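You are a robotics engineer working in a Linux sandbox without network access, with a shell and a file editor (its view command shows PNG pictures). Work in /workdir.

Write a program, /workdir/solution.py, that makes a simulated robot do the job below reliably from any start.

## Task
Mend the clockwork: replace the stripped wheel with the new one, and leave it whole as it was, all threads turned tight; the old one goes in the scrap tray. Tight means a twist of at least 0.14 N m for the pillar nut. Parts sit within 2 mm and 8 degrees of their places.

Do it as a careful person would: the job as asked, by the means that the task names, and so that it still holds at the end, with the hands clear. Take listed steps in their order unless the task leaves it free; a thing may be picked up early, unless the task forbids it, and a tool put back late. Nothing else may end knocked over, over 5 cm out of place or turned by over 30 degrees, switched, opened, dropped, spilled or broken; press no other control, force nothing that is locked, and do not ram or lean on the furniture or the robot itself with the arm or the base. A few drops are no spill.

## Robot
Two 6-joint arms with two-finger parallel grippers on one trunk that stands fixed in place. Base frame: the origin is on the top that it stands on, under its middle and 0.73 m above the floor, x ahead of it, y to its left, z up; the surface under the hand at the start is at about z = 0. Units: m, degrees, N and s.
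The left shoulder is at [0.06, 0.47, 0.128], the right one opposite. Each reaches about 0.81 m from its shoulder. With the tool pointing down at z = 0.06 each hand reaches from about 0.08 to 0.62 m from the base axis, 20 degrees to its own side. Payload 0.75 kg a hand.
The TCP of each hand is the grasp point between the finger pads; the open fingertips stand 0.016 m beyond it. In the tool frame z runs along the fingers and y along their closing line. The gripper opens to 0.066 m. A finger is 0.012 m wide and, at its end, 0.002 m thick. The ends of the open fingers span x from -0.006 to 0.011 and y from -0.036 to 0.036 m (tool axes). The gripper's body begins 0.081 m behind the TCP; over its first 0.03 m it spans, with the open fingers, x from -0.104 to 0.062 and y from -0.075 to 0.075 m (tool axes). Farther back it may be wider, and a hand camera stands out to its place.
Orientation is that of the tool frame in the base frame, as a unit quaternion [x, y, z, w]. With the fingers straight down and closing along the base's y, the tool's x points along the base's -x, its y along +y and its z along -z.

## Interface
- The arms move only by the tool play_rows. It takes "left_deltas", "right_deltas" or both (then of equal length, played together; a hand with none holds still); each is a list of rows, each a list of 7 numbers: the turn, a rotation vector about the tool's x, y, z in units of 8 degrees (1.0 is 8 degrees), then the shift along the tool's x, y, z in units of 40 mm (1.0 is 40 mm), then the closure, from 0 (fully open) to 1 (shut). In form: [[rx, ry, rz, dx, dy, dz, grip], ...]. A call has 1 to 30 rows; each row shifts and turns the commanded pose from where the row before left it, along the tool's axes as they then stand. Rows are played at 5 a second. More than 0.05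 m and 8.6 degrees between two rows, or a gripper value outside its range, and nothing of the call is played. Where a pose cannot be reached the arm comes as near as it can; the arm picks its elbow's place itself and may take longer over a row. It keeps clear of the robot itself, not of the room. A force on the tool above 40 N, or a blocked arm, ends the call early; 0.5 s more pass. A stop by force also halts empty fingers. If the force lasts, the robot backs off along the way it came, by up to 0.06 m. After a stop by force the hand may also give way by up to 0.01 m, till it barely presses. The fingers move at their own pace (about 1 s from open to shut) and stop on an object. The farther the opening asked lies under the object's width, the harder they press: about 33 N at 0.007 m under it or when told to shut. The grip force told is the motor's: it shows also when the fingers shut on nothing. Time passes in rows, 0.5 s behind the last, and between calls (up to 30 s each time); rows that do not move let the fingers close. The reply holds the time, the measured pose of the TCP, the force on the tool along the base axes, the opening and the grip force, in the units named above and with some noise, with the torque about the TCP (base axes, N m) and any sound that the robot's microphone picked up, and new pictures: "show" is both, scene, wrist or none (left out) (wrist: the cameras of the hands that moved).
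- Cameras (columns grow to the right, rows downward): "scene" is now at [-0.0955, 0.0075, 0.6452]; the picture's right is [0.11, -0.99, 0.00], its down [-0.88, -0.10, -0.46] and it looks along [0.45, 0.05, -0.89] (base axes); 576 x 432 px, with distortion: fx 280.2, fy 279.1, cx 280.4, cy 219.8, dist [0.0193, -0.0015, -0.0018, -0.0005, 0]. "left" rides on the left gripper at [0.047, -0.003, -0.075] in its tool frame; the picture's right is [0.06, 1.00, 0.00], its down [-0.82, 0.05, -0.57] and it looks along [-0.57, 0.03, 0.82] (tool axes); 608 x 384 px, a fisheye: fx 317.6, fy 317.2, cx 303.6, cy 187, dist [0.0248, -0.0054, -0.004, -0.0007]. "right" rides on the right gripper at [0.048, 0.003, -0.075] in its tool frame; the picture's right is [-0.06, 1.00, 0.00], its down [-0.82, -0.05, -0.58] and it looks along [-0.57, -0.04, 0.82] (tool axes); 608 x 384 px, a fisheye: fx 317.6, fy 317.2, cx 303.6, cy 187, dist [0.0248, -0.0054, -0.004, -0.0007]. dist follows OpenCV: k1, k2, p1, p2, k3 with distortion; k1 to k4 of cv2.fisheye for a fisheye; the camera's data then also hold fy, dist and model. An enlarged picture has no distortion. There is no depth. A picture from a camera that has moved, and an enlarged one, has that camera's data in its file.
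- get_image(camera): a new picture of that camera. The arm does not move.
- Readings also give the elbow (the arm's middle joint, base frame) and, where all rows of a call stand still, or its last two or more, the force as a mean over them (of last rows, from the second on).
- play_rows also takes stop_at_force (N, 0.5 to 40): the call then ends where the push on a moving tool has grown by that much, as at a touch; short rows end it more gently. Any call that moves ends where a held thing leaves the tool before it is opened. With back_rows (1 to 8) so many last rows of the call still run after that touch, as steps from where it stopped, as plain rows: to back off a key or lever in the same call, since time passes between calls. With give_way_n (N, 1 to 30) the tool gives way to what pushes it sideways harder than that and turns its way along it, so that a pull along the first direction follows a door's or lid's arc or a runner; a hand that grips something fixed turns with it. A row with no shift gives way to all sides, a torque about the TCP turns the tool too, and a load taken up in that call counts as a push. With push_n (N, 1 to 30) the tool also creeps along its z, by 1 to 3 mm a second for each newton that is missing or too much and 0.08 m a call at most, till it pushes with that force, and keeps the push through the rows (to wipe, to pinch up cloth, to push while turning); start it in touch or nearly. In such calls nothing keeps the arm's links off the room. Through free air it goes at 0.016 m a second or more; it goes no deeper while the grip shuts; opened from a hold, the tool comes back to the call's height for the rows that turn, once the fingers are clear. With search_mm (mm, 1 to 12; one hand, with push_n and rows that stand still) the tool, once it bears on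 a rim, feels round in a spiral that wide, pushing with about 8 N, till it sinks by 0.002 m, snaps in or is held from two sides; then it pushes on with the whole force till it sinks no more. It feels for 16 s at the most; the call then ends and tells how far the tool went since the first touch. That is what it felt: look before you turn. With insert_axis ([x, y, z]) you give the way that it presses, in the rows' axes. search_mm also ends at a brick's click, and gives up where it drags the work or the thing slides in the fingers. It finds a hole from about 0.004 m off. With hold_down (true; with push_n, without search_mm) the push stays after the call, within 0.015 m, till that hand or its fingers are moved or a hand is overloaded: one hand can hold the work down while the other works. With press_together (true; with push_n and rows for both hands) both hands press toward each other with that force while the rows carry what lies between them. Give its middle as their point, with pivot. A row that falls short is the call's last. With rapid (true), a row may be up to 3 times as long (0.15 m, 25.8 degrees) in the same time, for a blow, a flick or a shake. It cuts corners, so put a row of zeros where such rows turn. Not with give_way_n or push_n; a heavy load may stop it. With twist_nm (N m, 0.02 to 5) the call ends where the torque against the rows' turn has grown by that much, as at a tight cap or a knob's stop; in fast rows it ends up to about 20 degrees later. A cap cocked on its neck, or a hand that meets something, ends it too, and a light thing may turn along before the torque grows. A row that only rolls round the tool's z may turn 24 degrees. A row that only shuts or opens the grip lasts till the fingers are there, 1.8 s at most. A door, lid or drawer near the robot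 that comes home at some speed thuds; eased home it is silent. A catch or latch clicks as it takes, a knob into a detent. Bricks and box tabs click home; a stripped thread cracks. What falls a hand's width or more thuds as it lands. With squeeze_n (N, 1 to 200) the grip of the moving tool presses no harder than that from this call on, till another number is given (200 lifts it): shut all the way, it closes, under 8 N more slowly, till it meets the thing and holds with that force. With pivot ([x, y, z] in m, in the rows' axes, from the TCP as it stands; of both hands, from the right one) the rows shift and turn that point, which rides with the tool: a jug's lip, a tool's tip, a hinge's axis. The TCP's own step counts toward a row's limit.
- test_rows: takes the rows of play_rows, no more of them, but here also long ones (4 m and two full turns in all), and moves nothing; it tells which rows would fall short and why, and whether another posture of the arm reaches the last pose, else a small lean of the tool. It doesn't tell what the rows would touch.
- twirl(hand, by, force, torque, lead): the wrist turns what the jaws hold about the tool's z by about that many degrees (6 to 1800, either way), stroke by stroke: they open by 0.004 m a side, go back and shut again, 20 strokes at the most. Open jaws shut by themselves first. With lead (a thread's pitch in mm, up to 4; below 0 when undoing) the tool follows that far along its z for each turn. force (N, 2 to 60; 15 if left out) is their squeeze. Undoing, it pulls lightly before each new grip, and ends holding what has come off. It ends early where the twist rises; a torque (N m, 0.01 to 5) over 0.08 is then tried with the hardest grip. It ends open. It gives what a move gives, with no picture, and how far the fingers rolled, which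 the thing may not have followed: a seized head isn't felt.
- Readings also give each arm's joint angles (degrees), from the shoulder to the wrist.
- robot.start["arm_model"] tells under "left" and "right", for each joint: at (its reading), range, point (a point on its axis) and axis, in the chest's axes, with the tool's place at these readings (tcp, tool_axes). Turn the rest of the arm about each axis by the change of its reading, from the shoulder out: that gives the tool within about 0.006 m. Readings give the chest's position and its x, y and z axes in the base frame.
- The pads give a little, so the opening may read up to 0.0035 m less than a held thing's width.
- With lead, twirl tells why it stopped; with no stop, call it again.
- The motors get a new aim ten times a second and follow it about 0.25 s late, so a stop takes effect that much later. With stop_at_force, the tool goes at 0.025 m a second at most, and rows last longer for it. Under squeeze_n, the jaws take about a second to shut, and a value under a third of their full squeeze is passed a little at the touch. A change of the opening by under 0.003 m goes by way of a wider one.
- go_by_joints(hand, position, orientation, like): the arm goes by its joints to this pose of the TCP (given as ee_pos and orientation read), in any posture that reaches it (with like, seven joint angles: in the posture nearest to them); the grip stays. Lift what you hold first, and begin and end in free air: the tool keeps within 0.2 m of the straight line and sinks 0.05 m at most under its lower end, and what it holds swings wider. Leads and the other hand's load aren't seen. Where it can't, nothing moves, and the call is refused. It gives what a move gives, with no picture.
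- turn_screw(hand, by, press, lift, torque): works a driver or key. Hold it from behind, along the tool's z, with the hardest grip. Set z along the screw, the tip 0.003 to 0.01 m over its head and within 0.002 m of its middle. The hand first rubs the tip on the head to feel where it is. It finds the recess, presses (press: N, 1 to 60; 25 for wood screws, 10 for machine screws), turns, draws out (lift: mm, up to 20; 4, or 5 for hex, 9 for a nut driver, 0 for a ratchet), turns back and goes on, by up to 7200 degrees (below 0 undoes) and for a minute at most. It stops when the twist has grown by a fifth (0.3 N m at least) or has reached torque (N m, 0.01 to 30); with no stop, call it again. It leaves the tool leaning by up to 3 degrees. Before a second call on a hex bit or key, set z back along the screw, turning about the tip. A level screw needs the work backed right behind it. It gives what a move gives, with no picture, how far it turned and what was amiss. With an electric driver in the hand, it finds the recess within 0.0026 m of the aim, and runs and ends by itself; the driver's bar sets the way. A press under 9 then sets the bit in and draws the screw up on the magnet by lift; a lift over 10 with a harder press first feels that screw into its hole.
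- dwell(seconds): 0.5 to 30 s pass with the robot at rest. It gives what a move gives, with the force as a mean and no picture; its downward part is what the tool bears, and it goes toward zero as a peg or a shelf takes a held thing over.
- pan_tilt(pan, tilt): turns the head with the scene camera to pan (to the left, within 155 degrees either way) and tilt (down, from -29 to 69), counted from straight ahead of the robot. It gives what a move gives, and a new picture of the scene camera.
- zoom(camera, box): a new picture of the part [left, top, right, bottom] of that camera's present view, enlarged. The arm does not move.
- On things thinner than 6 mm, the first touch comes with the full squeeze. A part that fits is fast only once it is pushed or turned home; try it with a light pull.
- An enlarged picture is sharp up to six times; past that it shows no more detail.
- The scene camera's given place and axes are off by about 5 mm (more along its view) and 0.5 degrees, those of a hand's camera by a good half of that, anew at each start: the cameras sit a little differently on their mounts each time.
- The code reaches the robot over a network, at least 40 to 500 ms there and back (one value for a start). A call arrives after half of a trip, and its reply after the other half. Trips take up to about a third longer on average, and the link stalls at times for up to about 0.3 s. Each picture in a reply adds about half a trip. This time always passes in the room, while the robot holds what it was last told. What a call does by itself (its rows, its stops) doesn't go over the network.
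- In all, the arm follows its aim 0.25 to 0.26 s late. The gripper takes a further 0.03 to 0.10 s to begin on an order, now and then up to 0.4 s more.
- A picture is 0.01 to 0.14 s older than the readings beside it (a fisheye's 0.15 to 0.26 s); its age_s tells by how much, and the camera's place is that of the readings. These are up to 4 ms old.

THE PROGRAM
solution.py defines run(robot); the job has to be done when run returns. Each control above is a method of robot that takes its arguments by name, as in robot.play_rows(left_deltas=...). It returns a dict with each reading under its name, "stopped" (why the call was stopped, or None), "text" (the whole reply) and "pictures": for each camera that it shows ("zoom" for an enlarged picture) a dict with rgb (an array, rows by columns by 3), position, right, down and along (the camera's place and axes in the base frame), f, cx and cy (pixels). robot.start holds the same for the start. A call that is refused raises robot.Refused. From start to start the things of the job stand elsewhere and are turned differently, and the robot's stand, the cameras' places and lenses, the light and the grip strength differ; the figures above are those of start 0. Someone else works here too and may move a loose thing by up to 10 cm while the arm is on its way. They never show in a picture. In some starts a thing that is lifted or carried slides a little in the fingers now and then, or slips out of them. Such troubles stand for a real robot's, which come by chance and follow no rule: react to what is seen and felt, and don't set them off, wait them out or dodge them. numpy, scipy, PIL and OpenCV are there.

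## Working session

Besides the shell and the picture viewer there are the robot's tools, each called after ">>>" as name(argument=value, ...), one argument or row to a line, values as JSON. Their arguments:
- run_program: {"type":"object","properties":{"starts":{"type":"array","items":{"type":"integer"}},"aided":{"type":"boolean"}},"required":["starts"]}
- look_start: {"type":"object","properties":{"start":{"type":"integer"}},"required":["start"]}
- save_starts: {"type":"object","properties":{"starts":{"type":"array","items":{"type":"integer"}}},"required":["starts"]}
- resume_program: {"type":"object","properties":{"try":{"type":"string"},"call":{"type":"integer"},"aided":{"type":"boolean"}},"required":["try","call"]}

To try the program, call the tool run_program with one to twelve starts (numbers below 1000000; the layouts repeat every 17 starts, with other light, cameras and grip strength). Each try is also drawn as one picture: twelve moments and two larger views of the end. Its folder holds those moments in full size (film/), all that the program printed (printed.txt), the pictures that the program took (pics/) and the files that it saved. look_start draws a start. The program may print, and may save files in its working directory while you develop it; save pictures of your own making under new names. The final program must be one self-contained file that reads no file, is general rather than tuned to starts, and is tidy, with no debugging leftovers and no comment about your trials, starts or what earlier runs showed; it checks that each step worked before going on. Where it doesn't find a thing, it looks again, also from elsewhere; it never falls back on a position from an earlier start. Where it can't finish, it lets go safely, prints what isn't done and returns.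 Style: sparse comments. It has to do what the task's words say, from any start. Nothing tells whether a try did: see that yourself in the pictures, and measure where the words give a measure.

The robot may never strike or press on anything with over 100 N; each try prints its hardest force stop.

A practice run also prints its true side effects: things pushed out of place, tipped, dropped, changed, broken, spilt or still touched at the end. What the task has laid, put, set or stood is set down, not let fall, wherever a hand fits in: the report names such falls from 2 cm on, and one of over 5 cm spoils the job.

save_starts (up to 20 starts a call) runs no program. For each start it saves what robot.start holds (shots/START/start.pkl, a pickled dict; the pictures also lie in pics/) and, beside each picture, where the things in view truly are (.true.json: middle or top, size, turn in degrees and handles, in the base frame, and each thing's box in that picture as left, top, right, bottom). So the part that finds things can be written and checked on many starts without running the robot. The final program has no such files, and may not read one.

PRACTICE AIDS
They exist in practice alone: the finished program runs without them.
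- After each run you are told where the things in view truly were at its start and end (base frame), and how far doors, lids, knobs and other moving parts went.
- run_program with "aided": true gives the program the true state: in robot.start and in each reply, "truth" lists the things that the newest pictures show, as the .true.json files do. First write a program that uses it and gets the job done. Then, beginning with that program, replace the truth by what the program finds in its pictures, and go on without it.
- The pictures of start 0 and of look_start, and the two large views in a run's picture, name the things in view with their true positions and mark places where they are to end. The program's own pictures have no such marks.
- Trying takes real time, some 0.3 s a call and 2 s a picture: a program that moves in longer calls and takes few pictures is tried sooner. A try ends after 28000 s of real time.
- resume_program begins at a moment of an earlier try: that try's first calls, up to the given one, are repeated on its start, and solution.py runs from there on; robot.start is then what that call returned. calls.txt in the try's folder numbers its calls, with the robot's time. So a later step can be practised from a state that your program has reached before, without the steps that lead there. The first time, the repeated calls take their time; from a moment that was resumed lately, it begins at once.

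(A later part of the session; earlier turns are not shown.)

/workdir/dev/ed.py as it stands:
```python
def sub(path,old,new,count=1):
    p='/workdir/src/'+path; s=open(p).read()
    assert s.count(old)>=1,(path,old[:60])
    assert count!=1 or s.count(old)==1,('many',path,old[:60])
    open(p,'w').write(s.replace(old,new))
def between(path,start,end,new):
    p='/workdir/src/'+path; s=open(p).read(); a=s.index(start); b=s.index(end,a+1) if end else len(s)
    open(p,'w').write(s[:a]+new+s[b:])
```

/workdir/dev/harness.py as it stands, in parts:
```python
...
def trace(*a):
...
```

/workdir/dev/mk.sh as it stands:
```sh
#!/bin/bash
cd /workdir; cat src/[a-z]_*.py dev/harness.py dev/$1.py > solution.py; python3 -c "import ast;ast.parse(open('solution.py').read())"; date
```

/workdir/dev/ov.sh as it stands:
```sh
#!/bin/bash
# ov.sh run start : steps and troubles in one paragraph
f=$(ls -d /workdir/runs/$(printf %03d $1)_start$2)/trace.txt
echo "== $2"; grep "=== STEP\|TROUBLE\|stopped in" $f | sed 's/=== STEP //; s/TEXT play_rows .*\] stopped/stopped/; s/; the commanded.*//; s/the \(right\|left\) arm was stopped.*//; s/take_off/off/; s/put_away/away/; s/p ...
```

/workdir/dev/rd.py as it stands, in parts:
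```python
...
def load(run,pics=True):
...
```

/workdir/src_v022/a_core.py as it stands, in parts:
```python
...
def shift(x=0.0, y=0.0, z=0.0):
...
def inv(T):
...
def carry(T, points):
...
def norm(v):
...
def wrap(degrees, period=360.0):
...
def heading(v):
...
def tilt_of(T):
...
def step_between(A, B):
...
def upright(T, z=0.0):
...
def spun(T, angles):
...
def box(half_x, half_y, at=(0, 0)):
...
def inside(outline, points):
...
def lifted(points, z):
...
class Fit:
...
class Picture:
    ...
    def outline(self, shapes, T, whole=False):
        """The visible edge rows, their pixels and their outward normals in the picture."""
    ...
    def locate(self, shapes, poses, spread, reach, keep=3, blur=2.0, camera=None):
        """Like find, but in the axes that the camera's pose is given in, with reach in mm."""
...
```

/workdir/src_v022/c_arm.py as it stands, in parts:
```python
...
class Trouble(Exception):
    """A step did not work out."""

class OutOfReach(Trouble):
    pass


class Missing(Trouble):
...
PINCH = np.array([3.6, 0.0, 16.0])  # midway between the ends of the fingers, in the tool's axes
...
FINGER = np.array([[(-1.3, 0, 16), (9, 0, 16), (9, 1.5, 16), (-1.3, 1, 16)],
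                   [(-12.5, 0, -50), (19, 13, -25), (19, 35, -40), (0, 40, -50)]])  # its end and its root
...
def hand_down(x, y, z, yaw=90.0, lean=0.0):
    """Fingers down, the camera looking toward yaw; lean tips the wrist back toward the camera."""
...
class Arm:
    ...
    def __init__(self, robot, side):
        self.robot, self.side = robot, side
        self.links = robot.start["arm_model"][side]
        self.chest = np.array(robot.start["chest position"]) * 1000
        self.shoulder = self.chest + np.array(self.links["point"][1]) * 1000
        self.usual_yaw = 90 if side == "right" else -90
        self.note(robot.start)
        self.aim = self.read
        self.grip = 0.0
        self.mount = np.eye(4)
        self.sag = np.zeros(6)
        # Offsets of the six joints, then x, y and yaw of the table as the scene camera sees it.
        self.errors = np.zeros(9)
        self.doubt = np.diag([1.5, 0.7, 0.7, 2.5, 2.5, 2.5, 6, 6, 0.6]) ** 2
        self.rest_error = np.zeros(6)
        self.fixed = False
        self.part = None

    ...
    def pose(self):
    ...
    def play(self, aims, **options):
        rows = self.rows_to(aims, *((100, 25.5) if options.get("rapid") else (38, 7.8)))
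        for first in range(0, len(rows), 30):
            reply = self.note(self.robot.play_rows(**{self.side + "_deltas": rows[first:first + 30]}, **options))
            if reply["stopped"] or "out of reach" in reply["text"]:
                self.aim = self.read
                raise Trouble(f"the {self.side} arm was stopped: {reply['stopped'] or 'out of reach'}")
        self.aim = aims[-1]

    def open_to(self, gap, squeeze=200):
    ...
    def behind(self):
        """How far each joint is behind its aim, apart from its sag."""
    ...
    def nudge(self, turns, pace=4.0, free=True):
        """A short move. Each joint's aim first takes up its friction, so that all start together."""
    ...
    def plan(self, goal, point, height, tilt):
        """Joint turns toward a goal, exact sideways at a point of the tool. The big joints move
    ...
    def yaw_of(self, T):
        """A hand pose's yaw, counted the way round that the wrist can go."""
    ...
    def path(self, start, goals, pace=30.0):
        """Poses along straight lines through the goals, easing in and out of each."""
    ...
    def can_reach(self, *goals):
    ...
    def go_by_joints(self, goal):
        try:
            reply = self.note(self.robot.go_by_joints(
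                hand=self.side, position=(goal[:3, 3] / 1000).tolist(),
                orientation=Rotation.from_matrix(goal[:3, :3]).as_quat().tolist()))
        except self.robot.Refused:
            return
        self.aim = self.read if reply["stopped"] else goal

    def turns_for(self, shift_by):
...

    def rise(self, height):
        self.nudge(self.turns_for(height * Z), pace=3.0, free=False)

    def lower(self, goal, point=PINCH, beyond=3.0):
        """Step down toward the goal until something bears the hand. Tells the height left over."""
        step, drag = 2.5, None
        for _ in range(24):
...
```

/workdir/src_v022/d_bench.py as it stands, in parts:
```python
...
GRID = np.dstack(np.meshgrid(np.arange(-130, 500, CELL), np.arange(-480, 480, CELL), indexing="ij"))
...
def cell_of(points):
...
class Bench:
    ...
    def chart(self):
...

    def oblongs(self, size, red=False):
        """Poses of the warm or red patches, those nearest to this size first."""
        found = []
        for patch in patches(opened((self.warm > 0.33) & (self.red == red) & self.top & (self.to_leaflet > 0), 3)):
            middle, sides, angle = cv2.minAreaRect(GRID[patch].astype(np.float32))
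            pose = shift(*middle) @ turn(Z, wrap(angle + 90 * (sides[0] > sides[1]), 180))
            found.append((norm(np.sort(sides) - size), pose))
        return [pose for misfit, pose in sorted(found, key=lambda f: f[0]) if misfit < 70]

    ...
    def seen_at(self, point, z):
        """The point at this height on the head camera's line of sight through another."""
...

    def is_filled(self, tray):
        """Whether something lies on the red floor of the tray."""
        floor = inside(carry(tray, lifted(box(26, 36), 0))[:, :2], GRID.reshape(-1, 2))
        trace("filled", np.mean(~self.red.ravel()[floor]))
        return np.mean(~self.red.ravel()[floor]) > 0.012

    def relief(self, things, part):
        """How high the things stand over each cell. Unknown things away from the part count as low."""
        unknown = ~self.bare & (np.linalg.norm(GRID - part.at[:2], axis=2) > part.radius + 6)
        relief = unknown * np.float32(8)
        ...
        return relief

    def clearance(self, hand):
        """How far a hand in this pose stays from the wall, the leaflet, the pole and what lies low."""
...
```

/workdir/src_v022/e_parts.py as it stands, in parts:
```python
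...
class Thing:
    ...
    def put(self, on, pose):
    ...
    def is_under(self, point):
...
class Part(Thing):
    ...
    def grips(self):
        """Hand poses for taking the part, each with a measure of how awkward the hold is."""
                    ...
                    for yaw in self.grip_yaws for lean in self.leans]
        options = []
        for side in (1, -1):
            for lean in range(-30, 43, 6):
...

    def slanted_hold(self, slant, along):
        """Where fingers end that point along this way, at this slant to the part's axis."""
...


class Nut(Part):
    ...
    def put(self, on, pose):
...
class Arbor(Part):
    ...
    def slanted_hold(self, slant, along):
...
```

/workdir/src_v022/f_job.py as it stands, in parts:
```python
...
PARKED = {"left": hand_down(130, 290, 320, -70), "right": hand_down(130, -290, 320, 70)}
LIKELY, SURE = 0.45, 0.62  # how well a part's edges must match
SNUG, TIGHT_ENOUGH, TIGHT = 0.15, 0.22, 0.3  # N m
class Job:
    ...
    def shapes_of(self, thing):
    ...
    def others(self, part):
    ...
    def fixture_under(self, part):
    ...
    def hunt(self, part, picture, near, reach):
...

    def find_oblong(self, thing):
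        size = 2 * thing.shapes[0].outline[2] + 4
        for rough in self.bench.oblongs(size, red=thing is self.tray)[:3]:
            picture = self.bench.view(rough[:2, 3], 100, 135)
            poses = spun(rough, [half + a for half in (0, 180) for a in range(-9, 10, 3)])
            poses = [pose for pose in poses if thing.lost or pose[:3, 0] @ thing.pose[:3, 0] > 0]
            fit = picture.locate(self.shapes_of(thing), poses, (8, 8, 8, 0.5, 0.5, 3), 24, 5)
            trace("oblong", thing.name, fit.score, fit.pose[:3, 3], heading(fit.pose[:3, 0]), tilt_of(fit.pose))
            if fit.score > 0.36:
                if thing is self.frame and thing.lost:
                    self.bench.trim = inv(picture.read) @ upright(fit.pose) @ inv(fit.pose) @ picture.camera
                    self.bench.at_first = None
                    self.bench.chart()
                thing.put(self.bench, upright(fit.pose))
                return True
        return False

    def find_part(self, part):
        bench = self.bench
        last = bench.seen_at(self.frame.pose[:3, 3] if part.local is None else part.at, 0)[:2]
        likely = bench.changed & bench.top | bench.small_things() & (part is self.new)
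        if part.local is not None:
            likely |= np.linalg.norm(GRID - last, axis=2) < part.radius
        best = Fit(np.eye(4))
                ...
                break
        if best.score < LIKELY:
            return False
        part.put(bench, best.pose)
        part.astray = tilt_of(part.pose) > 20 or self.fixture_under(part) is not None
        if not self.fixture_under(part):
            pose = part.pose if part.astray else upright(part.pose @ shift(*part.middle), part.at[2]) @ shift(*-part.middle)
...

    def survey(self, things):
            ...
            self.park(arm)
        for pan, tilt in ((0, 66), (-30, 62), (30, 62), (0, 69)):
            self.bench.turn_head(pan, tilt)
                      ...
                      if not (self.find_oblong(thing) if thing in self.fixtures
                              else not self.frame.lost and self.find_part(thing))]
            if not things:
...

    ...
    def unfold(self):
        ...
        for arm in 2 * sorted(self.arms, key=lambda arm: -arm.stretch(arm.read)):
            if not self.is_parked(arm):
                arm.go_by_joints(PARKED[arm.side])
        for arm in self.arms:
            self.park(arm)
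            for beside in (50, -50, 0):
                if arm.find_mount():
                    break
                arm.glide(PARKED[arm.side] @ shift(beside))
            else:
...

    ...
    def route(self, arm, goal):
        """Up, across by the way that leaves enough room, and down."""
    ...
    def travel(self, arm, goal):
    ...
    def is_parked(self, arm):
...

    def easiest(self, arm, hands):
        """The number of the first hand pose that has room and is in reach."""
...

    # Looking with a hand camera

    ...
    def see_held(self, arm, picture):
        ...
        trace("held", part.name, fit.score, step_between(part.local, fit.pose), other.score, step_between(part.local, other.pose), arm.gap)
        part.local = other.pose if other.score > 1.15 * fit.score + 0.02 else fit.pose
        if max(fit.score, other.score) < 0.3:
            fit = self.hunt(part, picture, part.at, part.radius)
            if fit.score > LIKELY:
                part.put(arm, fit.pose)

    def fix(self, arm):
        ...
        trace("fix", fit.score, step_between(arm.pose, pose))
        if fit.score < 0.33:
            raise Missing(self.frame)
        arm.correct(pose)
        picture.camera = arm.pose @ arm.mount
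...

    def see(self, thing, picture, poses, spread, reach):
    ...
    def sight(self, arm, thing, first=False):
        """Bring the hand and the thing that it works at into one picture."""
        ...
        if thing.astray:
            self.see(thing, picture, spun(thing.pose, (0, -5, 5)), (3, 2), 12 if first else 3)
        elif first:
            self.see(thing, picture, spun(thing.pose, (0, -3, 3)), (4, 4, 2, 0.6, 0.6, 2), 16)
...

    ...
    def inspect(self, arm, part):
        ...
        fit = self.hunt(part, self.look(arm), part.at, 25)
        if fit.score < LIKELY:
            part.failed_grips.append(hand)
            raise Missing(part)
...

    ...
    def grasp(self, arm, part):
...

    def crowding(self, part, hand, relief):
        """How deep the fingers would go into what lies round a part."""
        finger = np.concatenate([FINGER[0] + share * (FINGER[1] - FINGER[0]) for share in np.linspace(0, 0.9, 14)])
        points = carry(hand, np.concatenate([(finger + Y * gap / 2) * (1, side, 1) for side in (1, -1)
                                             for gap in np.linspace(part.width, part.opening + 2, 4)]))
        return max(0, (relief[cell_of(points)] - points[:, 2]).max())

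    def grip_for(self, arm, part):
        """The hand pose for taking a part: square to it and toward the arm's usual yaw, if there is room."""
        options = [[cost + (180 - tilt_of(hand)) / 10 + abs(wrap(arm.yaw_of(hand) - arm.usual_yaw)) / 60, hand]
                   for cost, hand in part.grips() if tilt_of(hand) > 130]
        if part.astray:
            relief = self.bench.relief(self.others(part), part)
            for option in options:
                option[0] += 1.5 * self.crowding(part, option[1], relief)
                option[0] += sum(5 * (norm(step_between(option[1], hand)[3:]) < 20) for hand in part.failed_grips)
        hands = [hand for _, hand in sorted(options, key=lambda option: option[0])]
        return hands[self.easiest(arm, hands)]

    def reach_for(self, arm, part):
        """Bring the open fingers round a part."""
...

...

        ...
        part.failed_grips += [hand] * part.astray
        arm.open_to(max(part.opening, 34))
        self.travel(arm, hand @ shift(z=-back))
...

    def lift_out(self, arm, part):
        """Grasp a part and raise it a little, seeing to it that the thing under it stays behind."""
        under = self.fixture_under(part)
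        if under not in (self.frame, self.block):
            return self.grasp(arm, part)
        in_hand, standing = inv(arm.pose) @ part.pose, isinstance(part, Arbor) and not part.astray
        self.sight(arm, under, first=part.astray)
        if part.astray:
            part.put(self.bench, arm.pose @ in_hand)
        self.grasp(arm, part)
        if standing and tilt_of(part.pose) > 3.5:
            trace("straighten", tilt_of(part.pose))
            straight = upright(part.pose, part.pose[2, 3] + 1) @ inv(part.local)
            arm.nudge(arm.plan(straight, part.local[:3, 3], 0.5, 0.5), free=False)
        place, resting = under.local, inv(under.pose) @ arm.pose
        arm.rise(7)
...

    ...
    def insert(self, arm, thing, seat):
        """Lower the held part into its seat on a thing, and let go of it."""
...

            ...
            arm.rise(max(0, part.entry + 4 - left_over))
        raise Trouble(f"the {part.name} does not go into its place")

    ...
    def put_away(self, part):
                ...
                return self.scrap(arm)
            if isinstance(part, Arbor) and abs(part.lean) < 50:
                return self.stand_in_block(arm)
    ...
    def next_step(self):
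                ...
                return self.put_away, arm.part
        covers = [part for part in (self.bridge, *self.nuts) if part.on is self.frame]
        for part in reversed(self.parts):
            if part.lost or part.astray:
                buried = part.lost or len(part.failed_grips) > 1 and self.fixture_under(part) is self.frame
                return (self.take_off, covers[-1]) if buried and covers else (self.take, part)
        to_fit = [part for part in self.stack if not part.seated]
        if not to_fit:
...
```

```bash
cd /workdir/dev && cat > /tmp/p1.py <<'EOF'
import sys; sys.path.insert(0,'/workdir/dev')
from ed import *
# arms
sub('c_arm.py','''class OutOfReach(Trouble):
    pass
''','''class NoWay(Trouble):
    """A hand, or what it holds, cannot get to its goal."""
''')
sub('c_arm.py','''                raise Trouble(f"the {self.side} arm was stopped: {reply['stopped'] or 'out of reach'}")
''','''                if reply["stopped"]:
                    raise Trouble(reply["stopped"])
                raise NoWay(f"the {self.side} arm is at the end of its reach")
''')
sub('c_arm.py','''                hand=self.side, position=(goal[:3, 3] / 1000).tolist(),
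''','''                hand=self.side, position=(goal[:3, 3] / 1000).tolist(), like=self.posture,
''')
sub('c_arm.py','''        self.usual_yaw = 90 if side == "right" else -90
''','''        self.usual_yaw = 90 if side == "right" else -90
        self.posture = list(robot.start[side + "_joint angles"])
''')
sub('c_arm.py','''    def rise(self, height):
        self.nudge(self.turns_for(height * Z), pace=3.0, free=False)
''','''    def rise(self, height):
        goal = self.read[2, 3] + height
        self.nudge(self.turns_for(height * Z), pace=3.0, free=False)
        if self.read[2, 3] < goal - max(2, height / 4):
            self.nudge(self.turns_for((goal + 1 - self.read[2, 3]) * Z), pace=3.0, free=False)
''')
sub('f_job.py','OutOfReach','NoWay',0)
between('f_job.py','    def find_oblong','    def find_part','''    def find_oblong(self, thing):
        size = 2 * thing.shapes[0].outline[2] + 4
        places = [rough for rough in self.bench.oblongs(size, red=thing is self.tray)
                  if not any(other is not thing and other.is_under(rough[:3, 3]) for other in self.fixtures)]
        best, view = Fit(None), None
        for rough in places[:3] if thing.lost else [thing.pose, *places[:3]]:
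            picture = self.bench.view(rough[:2, 3], 100, 135)
            poses = spun(rough, [half + a for half in (0, 180) for a in range(-9, 10, 3)])
            poses = [pose for pose in poses if thing.lost or pose[:3, 0] @ thing.pose[:3, 0] > 0]
            fit = picture.locate(self.shapes_of(thing), poses, (8, 8, 8, 0.5, 0.5, 3), 24, 5)
            trace("oblong", thing.name, fit.score, fit.pose[:3, 3], heading(fit.pose[:3, 0]), tilt_of(fit.pose))
            if fit.score > best.score:
                best, view = fit, picture
            if best.score > 0.55:
                break
        if best.score < 0.36:
            return False
        if thing is self.frame and thing.lost:
            self.bench.level(view, best.pose)
        thing.put(self.bench, upright(best.pose))
        return True

''')
sub('d_bench.py','''    def oblongs(self''','''    def level(self, picture, pose):
        """Trim the camera's pose so that a thing seen in this pose stands flat on the table."""
        self.trim = inv(picture.read) @ upright(pose) @ inv(pose) @ picture.camera
        self.at_first = None
        self.chart()

    def oblongs(self''')
between('f_job.py','    def easiest','    # Looking with a hand camera','''    def easiest(self, arm, hands, costs=0.0):
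        """The number of the hand pose in reach that costs least and has most room."""
        room = np.array([self.bench.clearance(hand) for hand in hands])
        order = np.argsort(costs + (np.maximum(0, 22 - room) / 5) ** 2, kind="stable")
        for k in order[room[order] > 0][:40]:
            if arm.can_reach(*self.route(arm, hands[k])):
                trace("easiest", k, hands[k][:3, 3], arm.yaw_of(hands[k]), 180 - tilt_of(hands[k]), self.bench.clearance(hands[k]))
                return k
        raise NoWay(f"the {arm.side} hand cannot get there")

''')
sub('f_job.py','''        part.local = other.pose if other.score > 1.15 * fit.score + 0.02 else fit.pose
        if max(fit.score, other.score) < 0.3:
            fit = self.hunt(part, picture, part.at, part.radius)
            if fit.score > LIKELY:
                part.put(arm, fit.pose)
''','''        fit = other if other.score > 1.15 * fit.score + 0.02 else fit
        if fit.score > 0.25:
            part.local = fit.pose
''')
between('f_job.py','    def lift_out','        place, resting','''    def lift_out(self, arm, part):
        """Grasp a part and raise it a little, seeing to it that the thing under it stays behind."""
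        under = part.on
        if under is self.bench:
            return self.grasp(arm, part)
        self.sight(arm, under)
        self.grasp(arm, part)
        if isinstance(part, Arbor) and tilt_of(part.pose) > 3.5:
            trace("straighten", tilt_of(part.pose))
            straight = upright(part.pose, part.pose[2, 3] + 1) @ inv(part.local)
            arm.nudge(arm.plan(straight, part.local[:3, 3], 0.5, 0.5), free=False)
''')
sub('f_job.py','''        raise Trouble(f"the {part.name} does not go into its place")''','''        raise NoWay(f"the {part.name} does not go into its place")''')
EOF
python3 /tmp/p1.py; cd /workdir; for t in "far nut" bridge anchor escape fourth new stripped; do echo -n "$t: "; cat runs/021_*/trace.txt runs/022_*/trace.txt | grep "held $t" | sed 's/ nut//; s/ wheel//' | awk '{print $4}' | sort -n | awk '{a[NR]=$1} END{print NR, a[1],a[int(NR*.05)+1],a[int(NR*.2)+1],a[int(NR*.5)+1],a[NR]}'; done; python3 - <<'EOF'
import sys; sys.path.insert(0,'dev')
import os; os.chdir('dev')
from rd import *
for r in ['21:28','21:31','21:35','21:36','22:37','22:38','22:39','22:45']:
    L=load(r,False)
    print(r,[ (e['args']['hand'],L[0]['reply'][e['args']['hand']+'_joint angles'],e['reply'][e['args']['hand']+'_joint angles']) for e in L[:12] if e['name']=='go_by_joints'])
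print(L[0]['reply']['arm_model']['right']['range'])
EOF
```

```text
far nut: 34 0.29 0.32 0.48 0.59 0.70
bridge: 27 0.54 0.54 0.57 0.60 0.83
anchor: 46 0.08 0.12 0.25 0.51 0.60
escape: 49 0.00 0.01 0.21 0.50 0.62
fourth: 39 0.29 0.33 0.49 0.58 0.72
new: 17 0.56 0.56 0.58 0.63 0.73
stripped: 17 0.15 0.15 0.61 0.64 0.75
21:28 [('right', [61.5, 24.8, 0.0, 46.1, 0.0, 110.3, 60.9], [68.6, -27.6, 0.0, 98.9, 0.0, 109.5, -1.0]), ('left', [49.3, 0.5, 0.0, 89.8, 0.1, 90.9, 49.1], [68.4, -27.6, 0.0, 99.0, 0.1, 109.5, -0.9])]
21:31 [('left', [64.0, 48.6, 0.0, 13.1, 0.2, 119.5, 63.8], [68.5, -27.7, 0.0, 99.0, 0.1, 109.2, -0.7]), ('right', [25.9, -24.7, 0.0, 95.2, 0.0, 110.3, 25.9], [68.4, -28.1, 0.0, 99.0, 0.0, 109.6, -0.8])]
21:35 [('right', [26.8, -18.1, 0.0, 94.9, 0.0, 104.1, 26.7], [68.7, -27.8, 0.0, 99.0, -0.2, 109.4, -0.9]), ('left', [0.1, -20.6, 0.0, 98.1, -0.1, 103.4, -0.1], [68.4, -28.3, 0.0, 99.1, 0.0, 109.5, -1.0])]
21:36 [('left', [61.4, 22.0, 0.0, 60.2, 0.1, 99.1, 60.9], [68.5, -27.6, 0.0, 99.0, 0.1, 109.3, -0.9]), ('right', [37.2, -3.3, 0.0, 71.9, -0.1, 112.4, 37.0], [68.5, -27.8, 0.0, 99.1, -0.1, 109.2, -0.8])]
22:37 [('right', [60.9, 17.9, 0.0, 66.5, 0.1, 97.0, 60.4], [68.4, -27.7, 0.0, 99.0, 0.0, 109.2, -0.9]), ('left', [50.1, 6.3, 0.0, 82.5, 0.0, 92.4, 49.8], [68.3, -27.7, 0.0, 98.9, 0.1, 109.4, -1.0])]
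22:38 [('left', [62.7, 31.7, 0.0, 44.4, 0.2, 105.3, 62.3], [68.5, -27.7, 0.0, 99.0, 0.0, 109.2, -0.9]), ('right', [49.0, -1.7, 0.0, 74.6, 0.0, 108.2, 48.7], [68.5, -27.8, 0.0, 99.1, 0.0, 109.4, -0.8])]
22:39 [('left', [62.0, 26.1, 0.0, 53.7, 0.2, 101.5, 61.5], [68.4, -27.6, 0.0, 98.9, 0.1, 109.3, -0.8]), ('right', [49.2, -1.9, 0.0, 92.5, 0.1, 90.5, 49.0], [68.6, -27.7, 0.0, 99.0, 0.0, 109.5, -0.7])]
22:45 [('right', [61.3, 20.5, 0.0, 62.5, 0.1, 98.3, 60.7], [68.4, -27.8, 0.0, 99.0, 0.1, 109.3, -0.9]), ('left', [49.6, 5.9, 0.0, 68.0, 0.0, 107.3, 49.4], [68.1, -27.8, 0.0, 99.0, 0.2, 109.4, -1.2])]
[[-175.0, 175.0], [-104.0, 70.0], [0.0, 0.0], [2.0, 178.0], [-175.0, 175.0], [-105.0, 126.0], [-175.0, 175.0]]
```

```bash
cd /workdir/dev && cat > /tmp/p2.py <<'EOF'
import sys; sys.path.insert(0,'/workdir/dev')
from ed import *
sub('f_job.py','''        if not self.is_parked(arm):
            self.travel(arm, PARKED[arm.side])
''','''        try:
            if not self.is_parked(arm):
                self.travel(arm, PARKED[arm.side])
        except NoWay:
            arm.go_by_joints(PARKED[arm.side])
            if not self.is_parked(arm):
                raise
''')
between('d_bench.py','    def is_filled','    def relief','''    def is_filled(self, tray):
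        """Whether something lies on the red floor of the tray."""
        floor = inside(carry(tray, lifted(box(26, 36), 0))[:, :2], GRID.reshape(-1, 2))
        trace("filled", np.mean(~self.red.ravel()[floor]), np.mean((self.changed | ~self.red).ravel()[floor]))
        return np.mean((self.changed | ~self.red).ravel()[floor]) > 0.012

''')
sub('f_job.py','''        if best.score < LIKELY:
            return False
        part.put(bench, best.pose)
''','''        if best.score < POSSIBLE:
            return False
        if part.on in self.fixtures and norm(bench.seen_at(carry(best.pose, part.middle), 0)[:2] - last) < 14:
            return True
        part.put(bench, best.pose)
''')
sub('f_job.py','LIKELY, SURE = 0.45, 0.62 ','POSSIBLE, LIKELY, SURE = 0.3, 0.4, 0.62 ')
sub('f_job.py','''        part.astray = tilt_of(part.pose) > 20 or self.fixture_under(part) is not None
''','''        part.astray = best.score < LIKELY or tilt_of(part.pose) > 20 or self.fixture_under(part) is not None
''')
between('f_job.py','    def crowding','    def reach_for','''    def crowding(self, part, hand, relief):
        """How much the fingers would run into what lies round a part."""
        finger = np.concatenate([FINGER[0] + share * (FINGER[1] - FINGER[0]) for share in np.linspace(0, 0.9, 14)])
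        points = carry(hand, np.concatenate([(finger + Y * gap / 2) * (1, side, 1) for side in (1, -1)
                                             for gap in np.linspace(part.width, part.opening + 2, 4)]))
        return np.sqrt(np.clip(relief[cell_of(points)] - points[:, 2], 0, 4).sum())

    def grip_for(self, arm, part):
        """The hand pose for taking a part: square to it and toward the arm's usual yaw, if there is room."""
        costs, hands = zip(*[(cost, hand) for cost, hand in part.grips() if tilt_of(hand) > 128])
        costs += np.array([(180 - tilt_of(hand)) / 10 + abs(wrap(arm.yaw_of(hand) - arm.usual_yaw)) / 60
                           for hand in hands])
        if part.astray:
            relief = self.bench.relief(self.others(part), part)
            costs += [1.5 * self.crowding(part, hand, relief) for hand in hands]
            costs += [sum(5 * (norm(step_between(hand, failed)[3:]) < 20) for failed in part.failed_grips)
                      for hand in hands]
        return hands[self.easiest(arm, hands, costs)]

''')
sub('f_job.py','arm.open_to(max(part.opening, 34))','arm.open_to(part.opening if part.astray else max(part.opening, 34))')
sub('f_job.py','''            self.see(thing, picture, spun(thing.pose, (0, -5, 5)), (3, 2), 12 if first else 3)
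''','''            self.see(thing, picture, spun(thing.pose, range(-10, 11, 5)), (3, 2), 20 if first else 3)
''')
sub('f_job.py','''        if fit.score < 0.33:
            raise Missing(thing)
''','''        if fit.score < (0.25 if thing.astray else 0.33):
            raise Missing(thing)
''')
sub('f_job.py','abs(part.lean) < 50:','-51 < part.lean < 58:')
sub('f_job.py','''        covers = [part for part in (self.bridge, *self.nuts) if part.on is self.frame]
        for part in reversed(self.parts):
            if part.lost or part.astray:
                buried = part.lost or len(part.failed_grips) > 1 and self.fixture_under(part) is self.frame
                return (self.take_off, covers[-1]) if buried and covers else (self.take, part)
''','''        top = next((part for part in reversed(self.parts) if part.on is self.frame), None)
        for part in reversed(self.parts):
            if part.lost:
                return (self.take_off, top) if top in (self.bridge, *self.nuts) else (self.take, part)
            if part.astray:
                buried = top and len(part.failed_grips) > 1 and self.fixture_under(part) is self.frame
                return (self.take_off, top) if buried else (self.take, part)
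''')
between('e_parts.py','        options = []\n        for side','    def slanted_hold','''        options, ground = [], carry(pose, self.corners)[:, 2].min()
        for side in (1, -1):
            for lean in range(-36, 49, 6):
                slant, hand = abs(tilt + side * lean), hand_down(0, 0, 0, heading(side * pose[:3, 2]), lean)
                hand = shift(*self.slanted_hold(slant, hand[:3, 2])) @ hand @ shift(*-PINCH)
                too_low = max(0, ground + 0.7 - carry(hand, FINGER[0])[:, 2].min())
                options.append((slant / 6 + 4 * (slant > 49), shift(z=too_low) @ hand))
        return options

''')
EOF
python3 /tmp/p2.py; ./mk.sh e20 && python3 replay.py 21:35 110 2>&1 | tail -5; tail -3 /tmp/rp/trace.txt | cut -c1-200
```

```text
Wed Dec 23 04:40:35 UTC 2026
[561]    TRUE arbor block [ 189. -350.    9.] [ 0. 18.] -56.00 0
[561]    TRUE scrap tray [ 41. 212.  11.] [ 0. 22.] -81.00 0
[563]    glide [ 251.51 -239.43   71.64] 149.88 [ 14.14 -49.61   0.89  -0.02  47.3   87.08] [ 1. -1.  1.  1.  1.  1.]
```

```bash
cd /workdir/dev && cat > /tmp/p3.py <<'EOF'
import sys; sys.path.insert(0,'/workdir/dev')
from ed import *
sub('f_job.py','POSSIBLE, LIKELY, SURE = 0.3, 0.4, 0.62 ','POSSIBLE, LIKELY, SURE = 0.33, 0.45, 0.62 ')
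sub('f_job.py','def find_part(self, part):','def find_part(self, part, least):')
sub('f_job.py','if best.score < POSSIBLE:','if best.score < least:')
sub('f_job.py','for pan, tilt in ((0, 66), (-30, 62), (30, 62), (0, 69)):','for pan, tilt, least in ((0, 66, LIKELY), (-30, 62, LIKELY), (30, 62, LIKELY), (0, 69, POSSIBLE)):')
sub('f_job.py','self.find_part(thing))','self.find_part(thing, least))')
sub('f_job.py','''        if fit.score < LIKELY:
            part.failed_grips''','''        if fit.score < POSSIBLE:
            part.failed_grips''')
EOF
python3 /tmp/p3.py; ./mk.sh e20 && python3 replay.py 21:35 40 2>&1 | tail -5; grep -v "glide\|settle" /tmp/rp/trace.txt | head -20 | cut -c1-160
```

```text
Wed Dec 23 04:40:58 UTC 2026
[9] oblong frame 0.68 [186.52 -84.15 -10.39] 0.75 0.41
[11] oblong block 0.89 [ 206.29 -348.7     3.01] 34.84 0.27
[12] oblong scrap tray 0.67 [ 56.21 216.57 -13.12] -170.26 0.81
[13] hunt new wheel [ 4.38  0.09 12.  ] 0.00 [222.51 146.7  107.52] 171.22 -1.80
[14] hunt new wheel [ 58.75 -95.76  12.  ] 0.87 [ 57.6  -96.12  18.22] 0.89 139.28
[14] CHECKPOINT 
[14] === STEP 0 take_off far nut
[16] fix 0.75 [12.61  6.05  1.24  2.03 -1.09  2.1 ]
[17]   TEXT test_rows ['every row is in reach'] None
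[17] easiest 0 [ 195.46 -156.59   77.4 ] 90.75 0.00 74.20
[20] fix 0.72 [ 0.53  0.08  0.15 -0.06 -0.16 -0.07]
[22] fix 0.70 [ 0.48  0.21 -2.17  0.47  0.23  0.11]
```

>>> run_program(
  starts=[40,41,42,43],
  aided=true,
)

```text
start 40: the program ran to its end; ended at 1402 s after 1011 calls; force stops 0; side effects: none; picture: runs/023_start40/film.png
truly, at the start (base frame, m): new wheel middle [0.33, -0.028, 0.021], turned -138.0 degrees; fourth wheel middle [0.13, -0.006, 0.04], turned -90.0 degrees; escape wheel middle [0.122, -0.024, 0.04], turned -90.0 degrees; blue anchor middle [0.123, -0.039, 0.04], turned -90.0 degrees; train bridge middle [0.113, -0.024, 0.057], turned -90.0 degrees; pillar nut middle [0.095, 0.013, 0.063], turned -90.0 degrees; pillar nut middle [0.129, -0.061, 0.063], turned -90.0 degrees; stripped wheel middle [0.121, 0.015, 0.04], turned -90.0 degrees; scrap tray top [0.008, 0.265, 0.004], turned -71.0 degrees; leaflet middle [0.275, 0.342, 0.133], turned -93.0 degrees; brass frame middle [0.121, 0.015, 0.043], turned -90.0 degrees; bridge rest middle [0.029, 0.133, 0.007], turned -106.0 degrees; scrap tray middle [0.008, 0.265, 0.011], turned -71.0 degrees; arbor block middle [0.19, -0.268, 0.009], turned -84.0 degrees
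truly, at the end (base frame, m): new wheel middle [0.121, 0.015, 0.04], turned 168.0 degrees; fourth wheel middle [0.13, -0.006, 0.04], turned -90.0 degrees; escape wheel middle [0.121, -0.024, 0.04], turned -90.0 degrees; blue anchor middle [0.123, -0.039, 0.04], turned -90.0 degrees; train bridge middle [0.113, -0.024, 0.057], turned -90.0 degrees; pillar nut middle [0.095, 0.013, 0.063], turned 45.0 degrees; pillar nut middle [0.129, -0.061, 0.063], turned 109.0 degrees; stripped wheel middle [0.008, 0.266, 0.025], turned -91.0 degrees; scrap tray top [0.008, 0.265, 0.004], turned -71.0 degrees; leaflet middle [0.275, 0.342, 0.133], turned -93.0 degrees; arbor block middle [0.189, -0.268, 0.009], turned -84.0 degrees; scrap tray middle [0.008, 0.265, 0.011], turned -71.0 degrees; bridge rest middle [0.029, 0.133, 0.007], turned -106.0 degrees; brass frame middle [0.121, 0.015, 0.043], turned -90.0 degrees
The clockwork is mended.

start 41: the program ran to its end; ended at 1337 s after 1010 calls; force stops 0; side effects: none; picture: runs/023_start41/film.png
truly, at the start (base frame, m): new wheel middle [0.167, -0.152, 0.021], turned -49.0 degrees; fourth wheel middle [0.18, 0.044, 0.04], turned -90.0 degrees; escape wheel middle [0.172, 0.026, 0.04], turned -90.0 degrees; blue anchor middle [0.173, 0.011, 0.04], turned -90.0 degrees; train bridge middle [0.163, 0.026, 0.057], turned -90.0 degrees; pillar nut middle [0.145, 0.063, 0.063], turned -90.0 degrees; pillar nut middle [0.179, -0.011, 0.063], turned -90.0 degrees; stripped wheel middle [0.171, 0.065, 0.04], turned -90.0 degrees; scrap tray top [0.076, 0.292, 0.004], turned -98.0 degrees; leaflet middle [0.335, 0.347, 0.133], turned -88.0 degrees; brass frame middle [0.171, 0.065, 0.043],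 turned -90.0 degrees; scrap tray middle [0.076, 0.292, 0.011], turned -98.0 degrees; arbor block middle [0.031, -0.171, 0.009], turned -85.0 degrees; bridge rest middle [0.055, 0.163, 0.007], turned -121.0 degrees
truly, at the end (base frame, m): new wheel middle [0.171, 0.065, 0.04], turned -90.0 degrees; fourth wheel middle [0.18, 0.044, 0.04], turned -90.0 degrees; escape wheel middle [0.171, 0.026, 0.04], turned -90.0 degrees; blue anchor middle [0.173, 0.011, 0.04], turned -89.0 degrees; train bridge middle [0.163, 0.026, 0.057], turned -90.0 degrees; pillar nut middle [0.145, 0.063, 0.063], turned -79.0 degrees; pillar nut middle [0.179, -0.011, 0.063], turned -85.0 degrees; stripped wheel middle [0.076, 0.289, 0.025], turned -90.0 degrees; scrap tray top [0.076, 0.292, 0.004], turned -98.0 degrees; leaflet middle [0.335, 0.347, 0.133], turned -88.0 degrees; scrap tray middle [0.076, 0.292, 0.011], turned -98.0 degrees; bridge rest middle [0.055, 0.163, 0.007], turned -121.0 degrees; arbor block middle [0.03, -0.174, 0.009], turned -86.0 degrees; brass frame middle [0.171, 0.065, 0.043], turned -90.0 degrees
The clockwork is mended.

start 42: the program ran to its end; ended at 1241 s after 915 calls; force stops 0; side effects: none; picture: runs/023_start42/film.png
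truly, at the start (base frame, m): new wheel middle [0.074, -0.099, 0.021], turned 154.0 degrees; fourth wheel middle [0.18, -0.006, 0.04], turned -90.0 degrees; escape wheel middle [0.172, -0.024, 0.04], turned -90.0 degrees; blue anchor middle [0.173, -0.039, 0.04], turned -90.0 degrees; train bridge middle [0.163, -0.024, 0.057], turned -90.0 degrees; pillar nut middle [0.145, 0.013, 0.063], turned -90.0 degrees; pillar nut middle [0.179, -0.061, 0.063], turned -90.0 degrees; stripped wheel middle [0.171, 0.015, 0.04], turned -90.0 degrees; scrap tray top [0.088, 0.235, 0.004], turned -97.0 degrees; brass frame middle [0.171, 0.015, 0.043], turned -90.0 degrees; arbor block middle [0.185, -0.204, 0.009], turned -105.0 degrees; leaflet middle [0.323, 0.368, 0.133], turned -95.0 degrees; bridge rest middle [0.171, 0.23, 0.007], turned -90.0 degrees; scrap tray middle [0.088, 0.235, 0.011], turned -97.0 degrees
truly, at the end (base frame, m): new wheel middle [0.171, 0.014, 0.04], turned -180.0 degrees; fourth wheel middle [0.18, -0.006, 0.04], turned -90.0 degrees; escape wheel middle [0.171, -0.024, 0.04], turned -90.0 degrees; blue anchor middle [0.173, -0.039, 0.04], turned -90.0 degrees; train bridge middle [0.162, -0.025, 0.057], turned -90.0 degrees; pillar nut middle [0.145, 0.013, 0.063], turned -16.0 degrees; pillar nut middle [0.179, -0.061, 0.063], turned 136.0 degrees; stripped wheel middle [0.088, 0.234, 0.025], turned -90.0 degrees; scrap tray top [0.088, 0.235, 0.004], turned -97.0 degrees; leaflet middle [0.323, 0.368, 0.133], turned -95.0 degrees; scrap tray middle [0.088, 0.235, 0.011], turned -97.0 degrees; bridge rest middle [0.171, 0.23, 0.007], turned -90.0 degrees; arbor block middle [0.184, -0.208, 0.009], turned -105.0 degrees; brass frame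 middle [0.171, 0.015, 0.043], turned -90.0 degrees
The clockwork is mended.

start 43: the program ran to its end; ended at 1768 s after 1033 calls; force stops 0; side effects: none; picture: runs/023_start43/film.png
truly, at the start (base frame, m): new wheel middle [0.009, -0.192, 0.021], turned -163.0 degrees; fourth wheel middle [0.18, -0.056, 0.04], turned -90.0 degrees; escape wheel middle [0.172, -0.074, 0.04], turned -90.0 degrees; blue anchor middle [0.173, -0.089, 0.04], turned -90.0 degrees; train bridge middle [0.163, -0.074, 0.057], turned -90.0 degrees; pillar nut middle [0.145, -0.037, 0.063], turned -90.0 degrees; pillar nut middle [0.179, -0.111, 0.063], turned -90.0 degrees; stripped wheel middle [0.171, -0.035, 0.04], turned -90.0 degrees; scrap tray top [0.13, 0.324, 0.004], turned -100.0 degrees; arbor block middle [0.258, -0.307, 0.009], turned -102.0 degrees; brass frame middle [0.171, -0.035, 0.043], turned -90.0 degrees; leaflet middle [0.336, 0.347, 0.133], turned -87.0 degrees; bridge rest middle [0.071, 0.118, 0.007], turned -61.0 degrees; scrap tray middle [0.13, 0.324, 0.011], turned -100.0 degrees
truly, at the end (base frame, m): new wheel middle [0.171, -0.035, 0.04], turned 179.0 degrees; fourth wheel middle [0.18, -0.056, 0.04], turned -90.0 degrees; escape wheel middle [0.171, -0.074, 0.04], turned -90.0 degrees; blue anchor middle [0.173, -0.089, 0.04], turned -90.0 degrees; train bridge middle [0.163, -0.074, 0.057], turned -90.0 degrees; pillar nut middle [0.145, -0.037, 0.063], turned -15.0 degrees; pillar nut middle [0.179, -0.111, 0.063], turned 164.0 degrees; stripped wheel middle [0.13, 0.324, 0.025], turned -90.0 degrees; scrap tray top [0.13, 0.324, 0.004], turned -100.0 degrees; leaflet middle [0.336, 0.347, 0.133], turned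 -87.0 degrees; scrap tray middle [0.13, 0.324, 0.011], turned -100.0 degrees; arbor block middle [0.257, -0.307, 0.009], turned -102.0 degrees; bridge rest middle [0.071, 0.118, 0.007], turned -61.0 degrees; brass frame middle [0.171, -0.035, 0.043], turned -90.0 degrees
The clockwork is mended.
```

```bash
cd /workdir/dev; for s in 40 41 42 43; do ./ov.sh 23 $s; grep -h "tightened\|inserted\|free by\|filled\|straighten\| off \[\|heights" ../runs/023_start$s/trace.txt | sed 's/  */ /g; s/\[ /[/g; s/ wheel//' | cut -c1-130 | grep "tightened\|filled\|straighten"; grep -h "inserted" ../runs/023_start$s/trace.txt | sed 's/inserted//; s/ wheel//' | tr '\n' ' '; echo; grep -h "free by" ../runs/023_start$s/trace.txt | awk '{printf "%s ",$4}'; echo; done
```

```text
== 40
[17] 0 off far nut;[101] 1 away far nut;[116] 2 off near nut;[217] 3 away near nut;[233] 4 off bridge;[255] 5 away bridge;[270] 6 off anchor;[291] 7 away anchor;[314] 8 off escape;[337] 9 away escape;[359] 10 off fourth;[380] 11 away fourth;[404] 12 off stripped;[429] 13 away stripped;[449] 14 back new;[498] 15 back fourth;[550] 16 back escape;[603] 17 back anchor;[655] 18 back bridge;[699] 19 back near nut;[852] 20 back far nut;[1007] 21 set_anchor anchor;

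[449] filled 0.02 0.56
[625] straighten 8.94
[848] tightened 0.10 [0.21 0.23 0.23 0.25 0.2 0.23 0.24 0.29 0.27 0.3 0.28 0.31] 16 0.31
[1003] tightened 0.11 [0.08 0.21 0.26 0.24 0.24 0.23 0.27 0.27 0.29 0.27 0.29 0.32] 39 0.32
[310]  anchor -0.82 [355]  escape 0.30 [400]  fourth -0.14 [493]  new 0.18 [545]  fourth 0.16 [598]  escape 0.43 [650]  anchor 0.22 [694]  bridge -0.02 [729]  near nut -0.05 [882]  far nut 0.13 
3.72 6.45 4.26 4.30 5.38 4.92 4.49 7.53 7.14 7.25 
== 41
[17] 0 off far nut;[92] 1 away far nut;[107] 2 off near nut;[208] 3 away near nut;[224] 4 off bridge;[251] 5 away bridge;[266] 6 off anchor;[288] 7 away anchor;[311] 8 off escape;[337] 9 away escape;[365] 10 off fourth;[388] 11 away fourth;[425] 12 off stripped;[447] 13 away stripped;[468] 14 back new;[529] 15 back fourth;[581] 16 back escape;[629] 17 back anchor;[672] 18 back bridge;[752] 19 back near nut;[876] 20 back far nut;[1006] 21 set_anchor anchor;

[468] filled 0.08 0.59
[645] straighten 9.44
[872] tightened 0.10 [0. 0.25 0.27 0.24 0.29 0.24 0.29 0.29 0.26 0.33] 10 0.33
[1002] tightened 0.09 [0. 0.26 0.22 0.26 0.21 0.27 0.2 0.31] 8 0.31
[307]  anchor -0.70 [361]  escape 0.24 [410]  fourth 9.18 [421]  fourth -0.69 [507]  new 1.84 [524]  new 0.43 [576]  fourth 0.36 [623]  escape 0.50 [666]  anchor 0.42 [718]  bridge 3.01 [731]  bridge 11.94 [747]  bridge 0.07 [785]  near nut 0.47 [907]  far nut -0.09 
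7.60 5.89 5.30 3.62 4.79 3.83 5.30 6.28 4.97 8.00 
== 42
[14] 0 off far nut;[87] 1 away far nut;[102] 2 off near nut;[182] 3 away near nut;[198] 4 off bridge;[221] 5 away bridge;[237] 6 off anchor;[260] 7 away anchor;[281] 8 off escape;[301] 9 away escape;[326] 10 off fourth;[346] 11 away fourth;[366] 12 off stripped;[392] 13 away stripped;[413] 14 back new;[458] 15 back fourth;[505] 16 back escape;[553] 17 back anchor;[595] 18 back bridge;[639] 19 back near nut;[771] 20 back far nut;[911] 21 set_anchor anchor;

[413] filled 0.02 0.60
[767] tightened 0.10 [0.18 0.19 0.2 0.29 0.28 0.26 0.27 0.2 0.25 0.27 0.29 0.33] 25 0.33
[907] tightened 0.10 [0.17 0.22 0.21 0.21 0.25 0.26 0.22 0.26 0.28 0.26 0.29 0.33] 13 0.33
[277]  anchor -0.03 [322]  escape -1.50 [362]  fourth 0.06 [452]  new 0.98 [499]  fourth 0.19 [548]  escape 0.63 [590]  anchor -0.51 [634]  bridge -0.74 [670]  near nut 0.37 [804]  far nut -0.27 
6.90 6.77 3.67 5.01 2.80 5.61 6.23 5.72 5.83 6.69 
== 43
[17] 0 off far nut;[99] 1 away far nut;[115] 2 off near nut;[191] 3 away near nut;[208] 4 off bridge;[228] 5 away bridge;[242] 6 off anchor;[261] 7 away anchor;[285] 8 off escape;[308] 9 away escape;[330] 10 off fourth;[352] 11 away fourth;[374] 12 off stripped;[400] 13 away stripped;[421] 14 back new;[459] 15 back fourth;[504] 16 back escape;[550] 17 back anchor;[602] 18 back bridge;[606] TROUBLE the bridge is not where it should be;[614] 19 back bridge;[657] 20 back near nut;[852] 21 back far nut;[1029] 22 set_anchor anchor;

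[421] filled 0.13 0.75
[565] straighten 6.87
[848] tightened 0.12 [0.09 0.08 0.04 0.07 0.02 0.01 -0.02 -0.05 -0.03 -0.03 -0.08 -0.03] 63 0.26
[1025] tightened 0.11 [0.06 0.06 0.13 0.03 0.08 0. 0.06 0.05 0.02 -0.08 0.01 -0.06] 69 0.29
[281]  anchor -0.06 [326]  escape 0.23 [370]  fourth 0.03 [454]  new 0.83 [499]  fourth -0.06 [545]  escape 0.42 [597]  anchor -0.33 [652]  bridge -0.17 [689]  near nut 0.51 [881]  far nut 0.02 
5.09 7.12 4.37 5.57 7.15 5.50 5.72 8.64 6.20 7.19 
```

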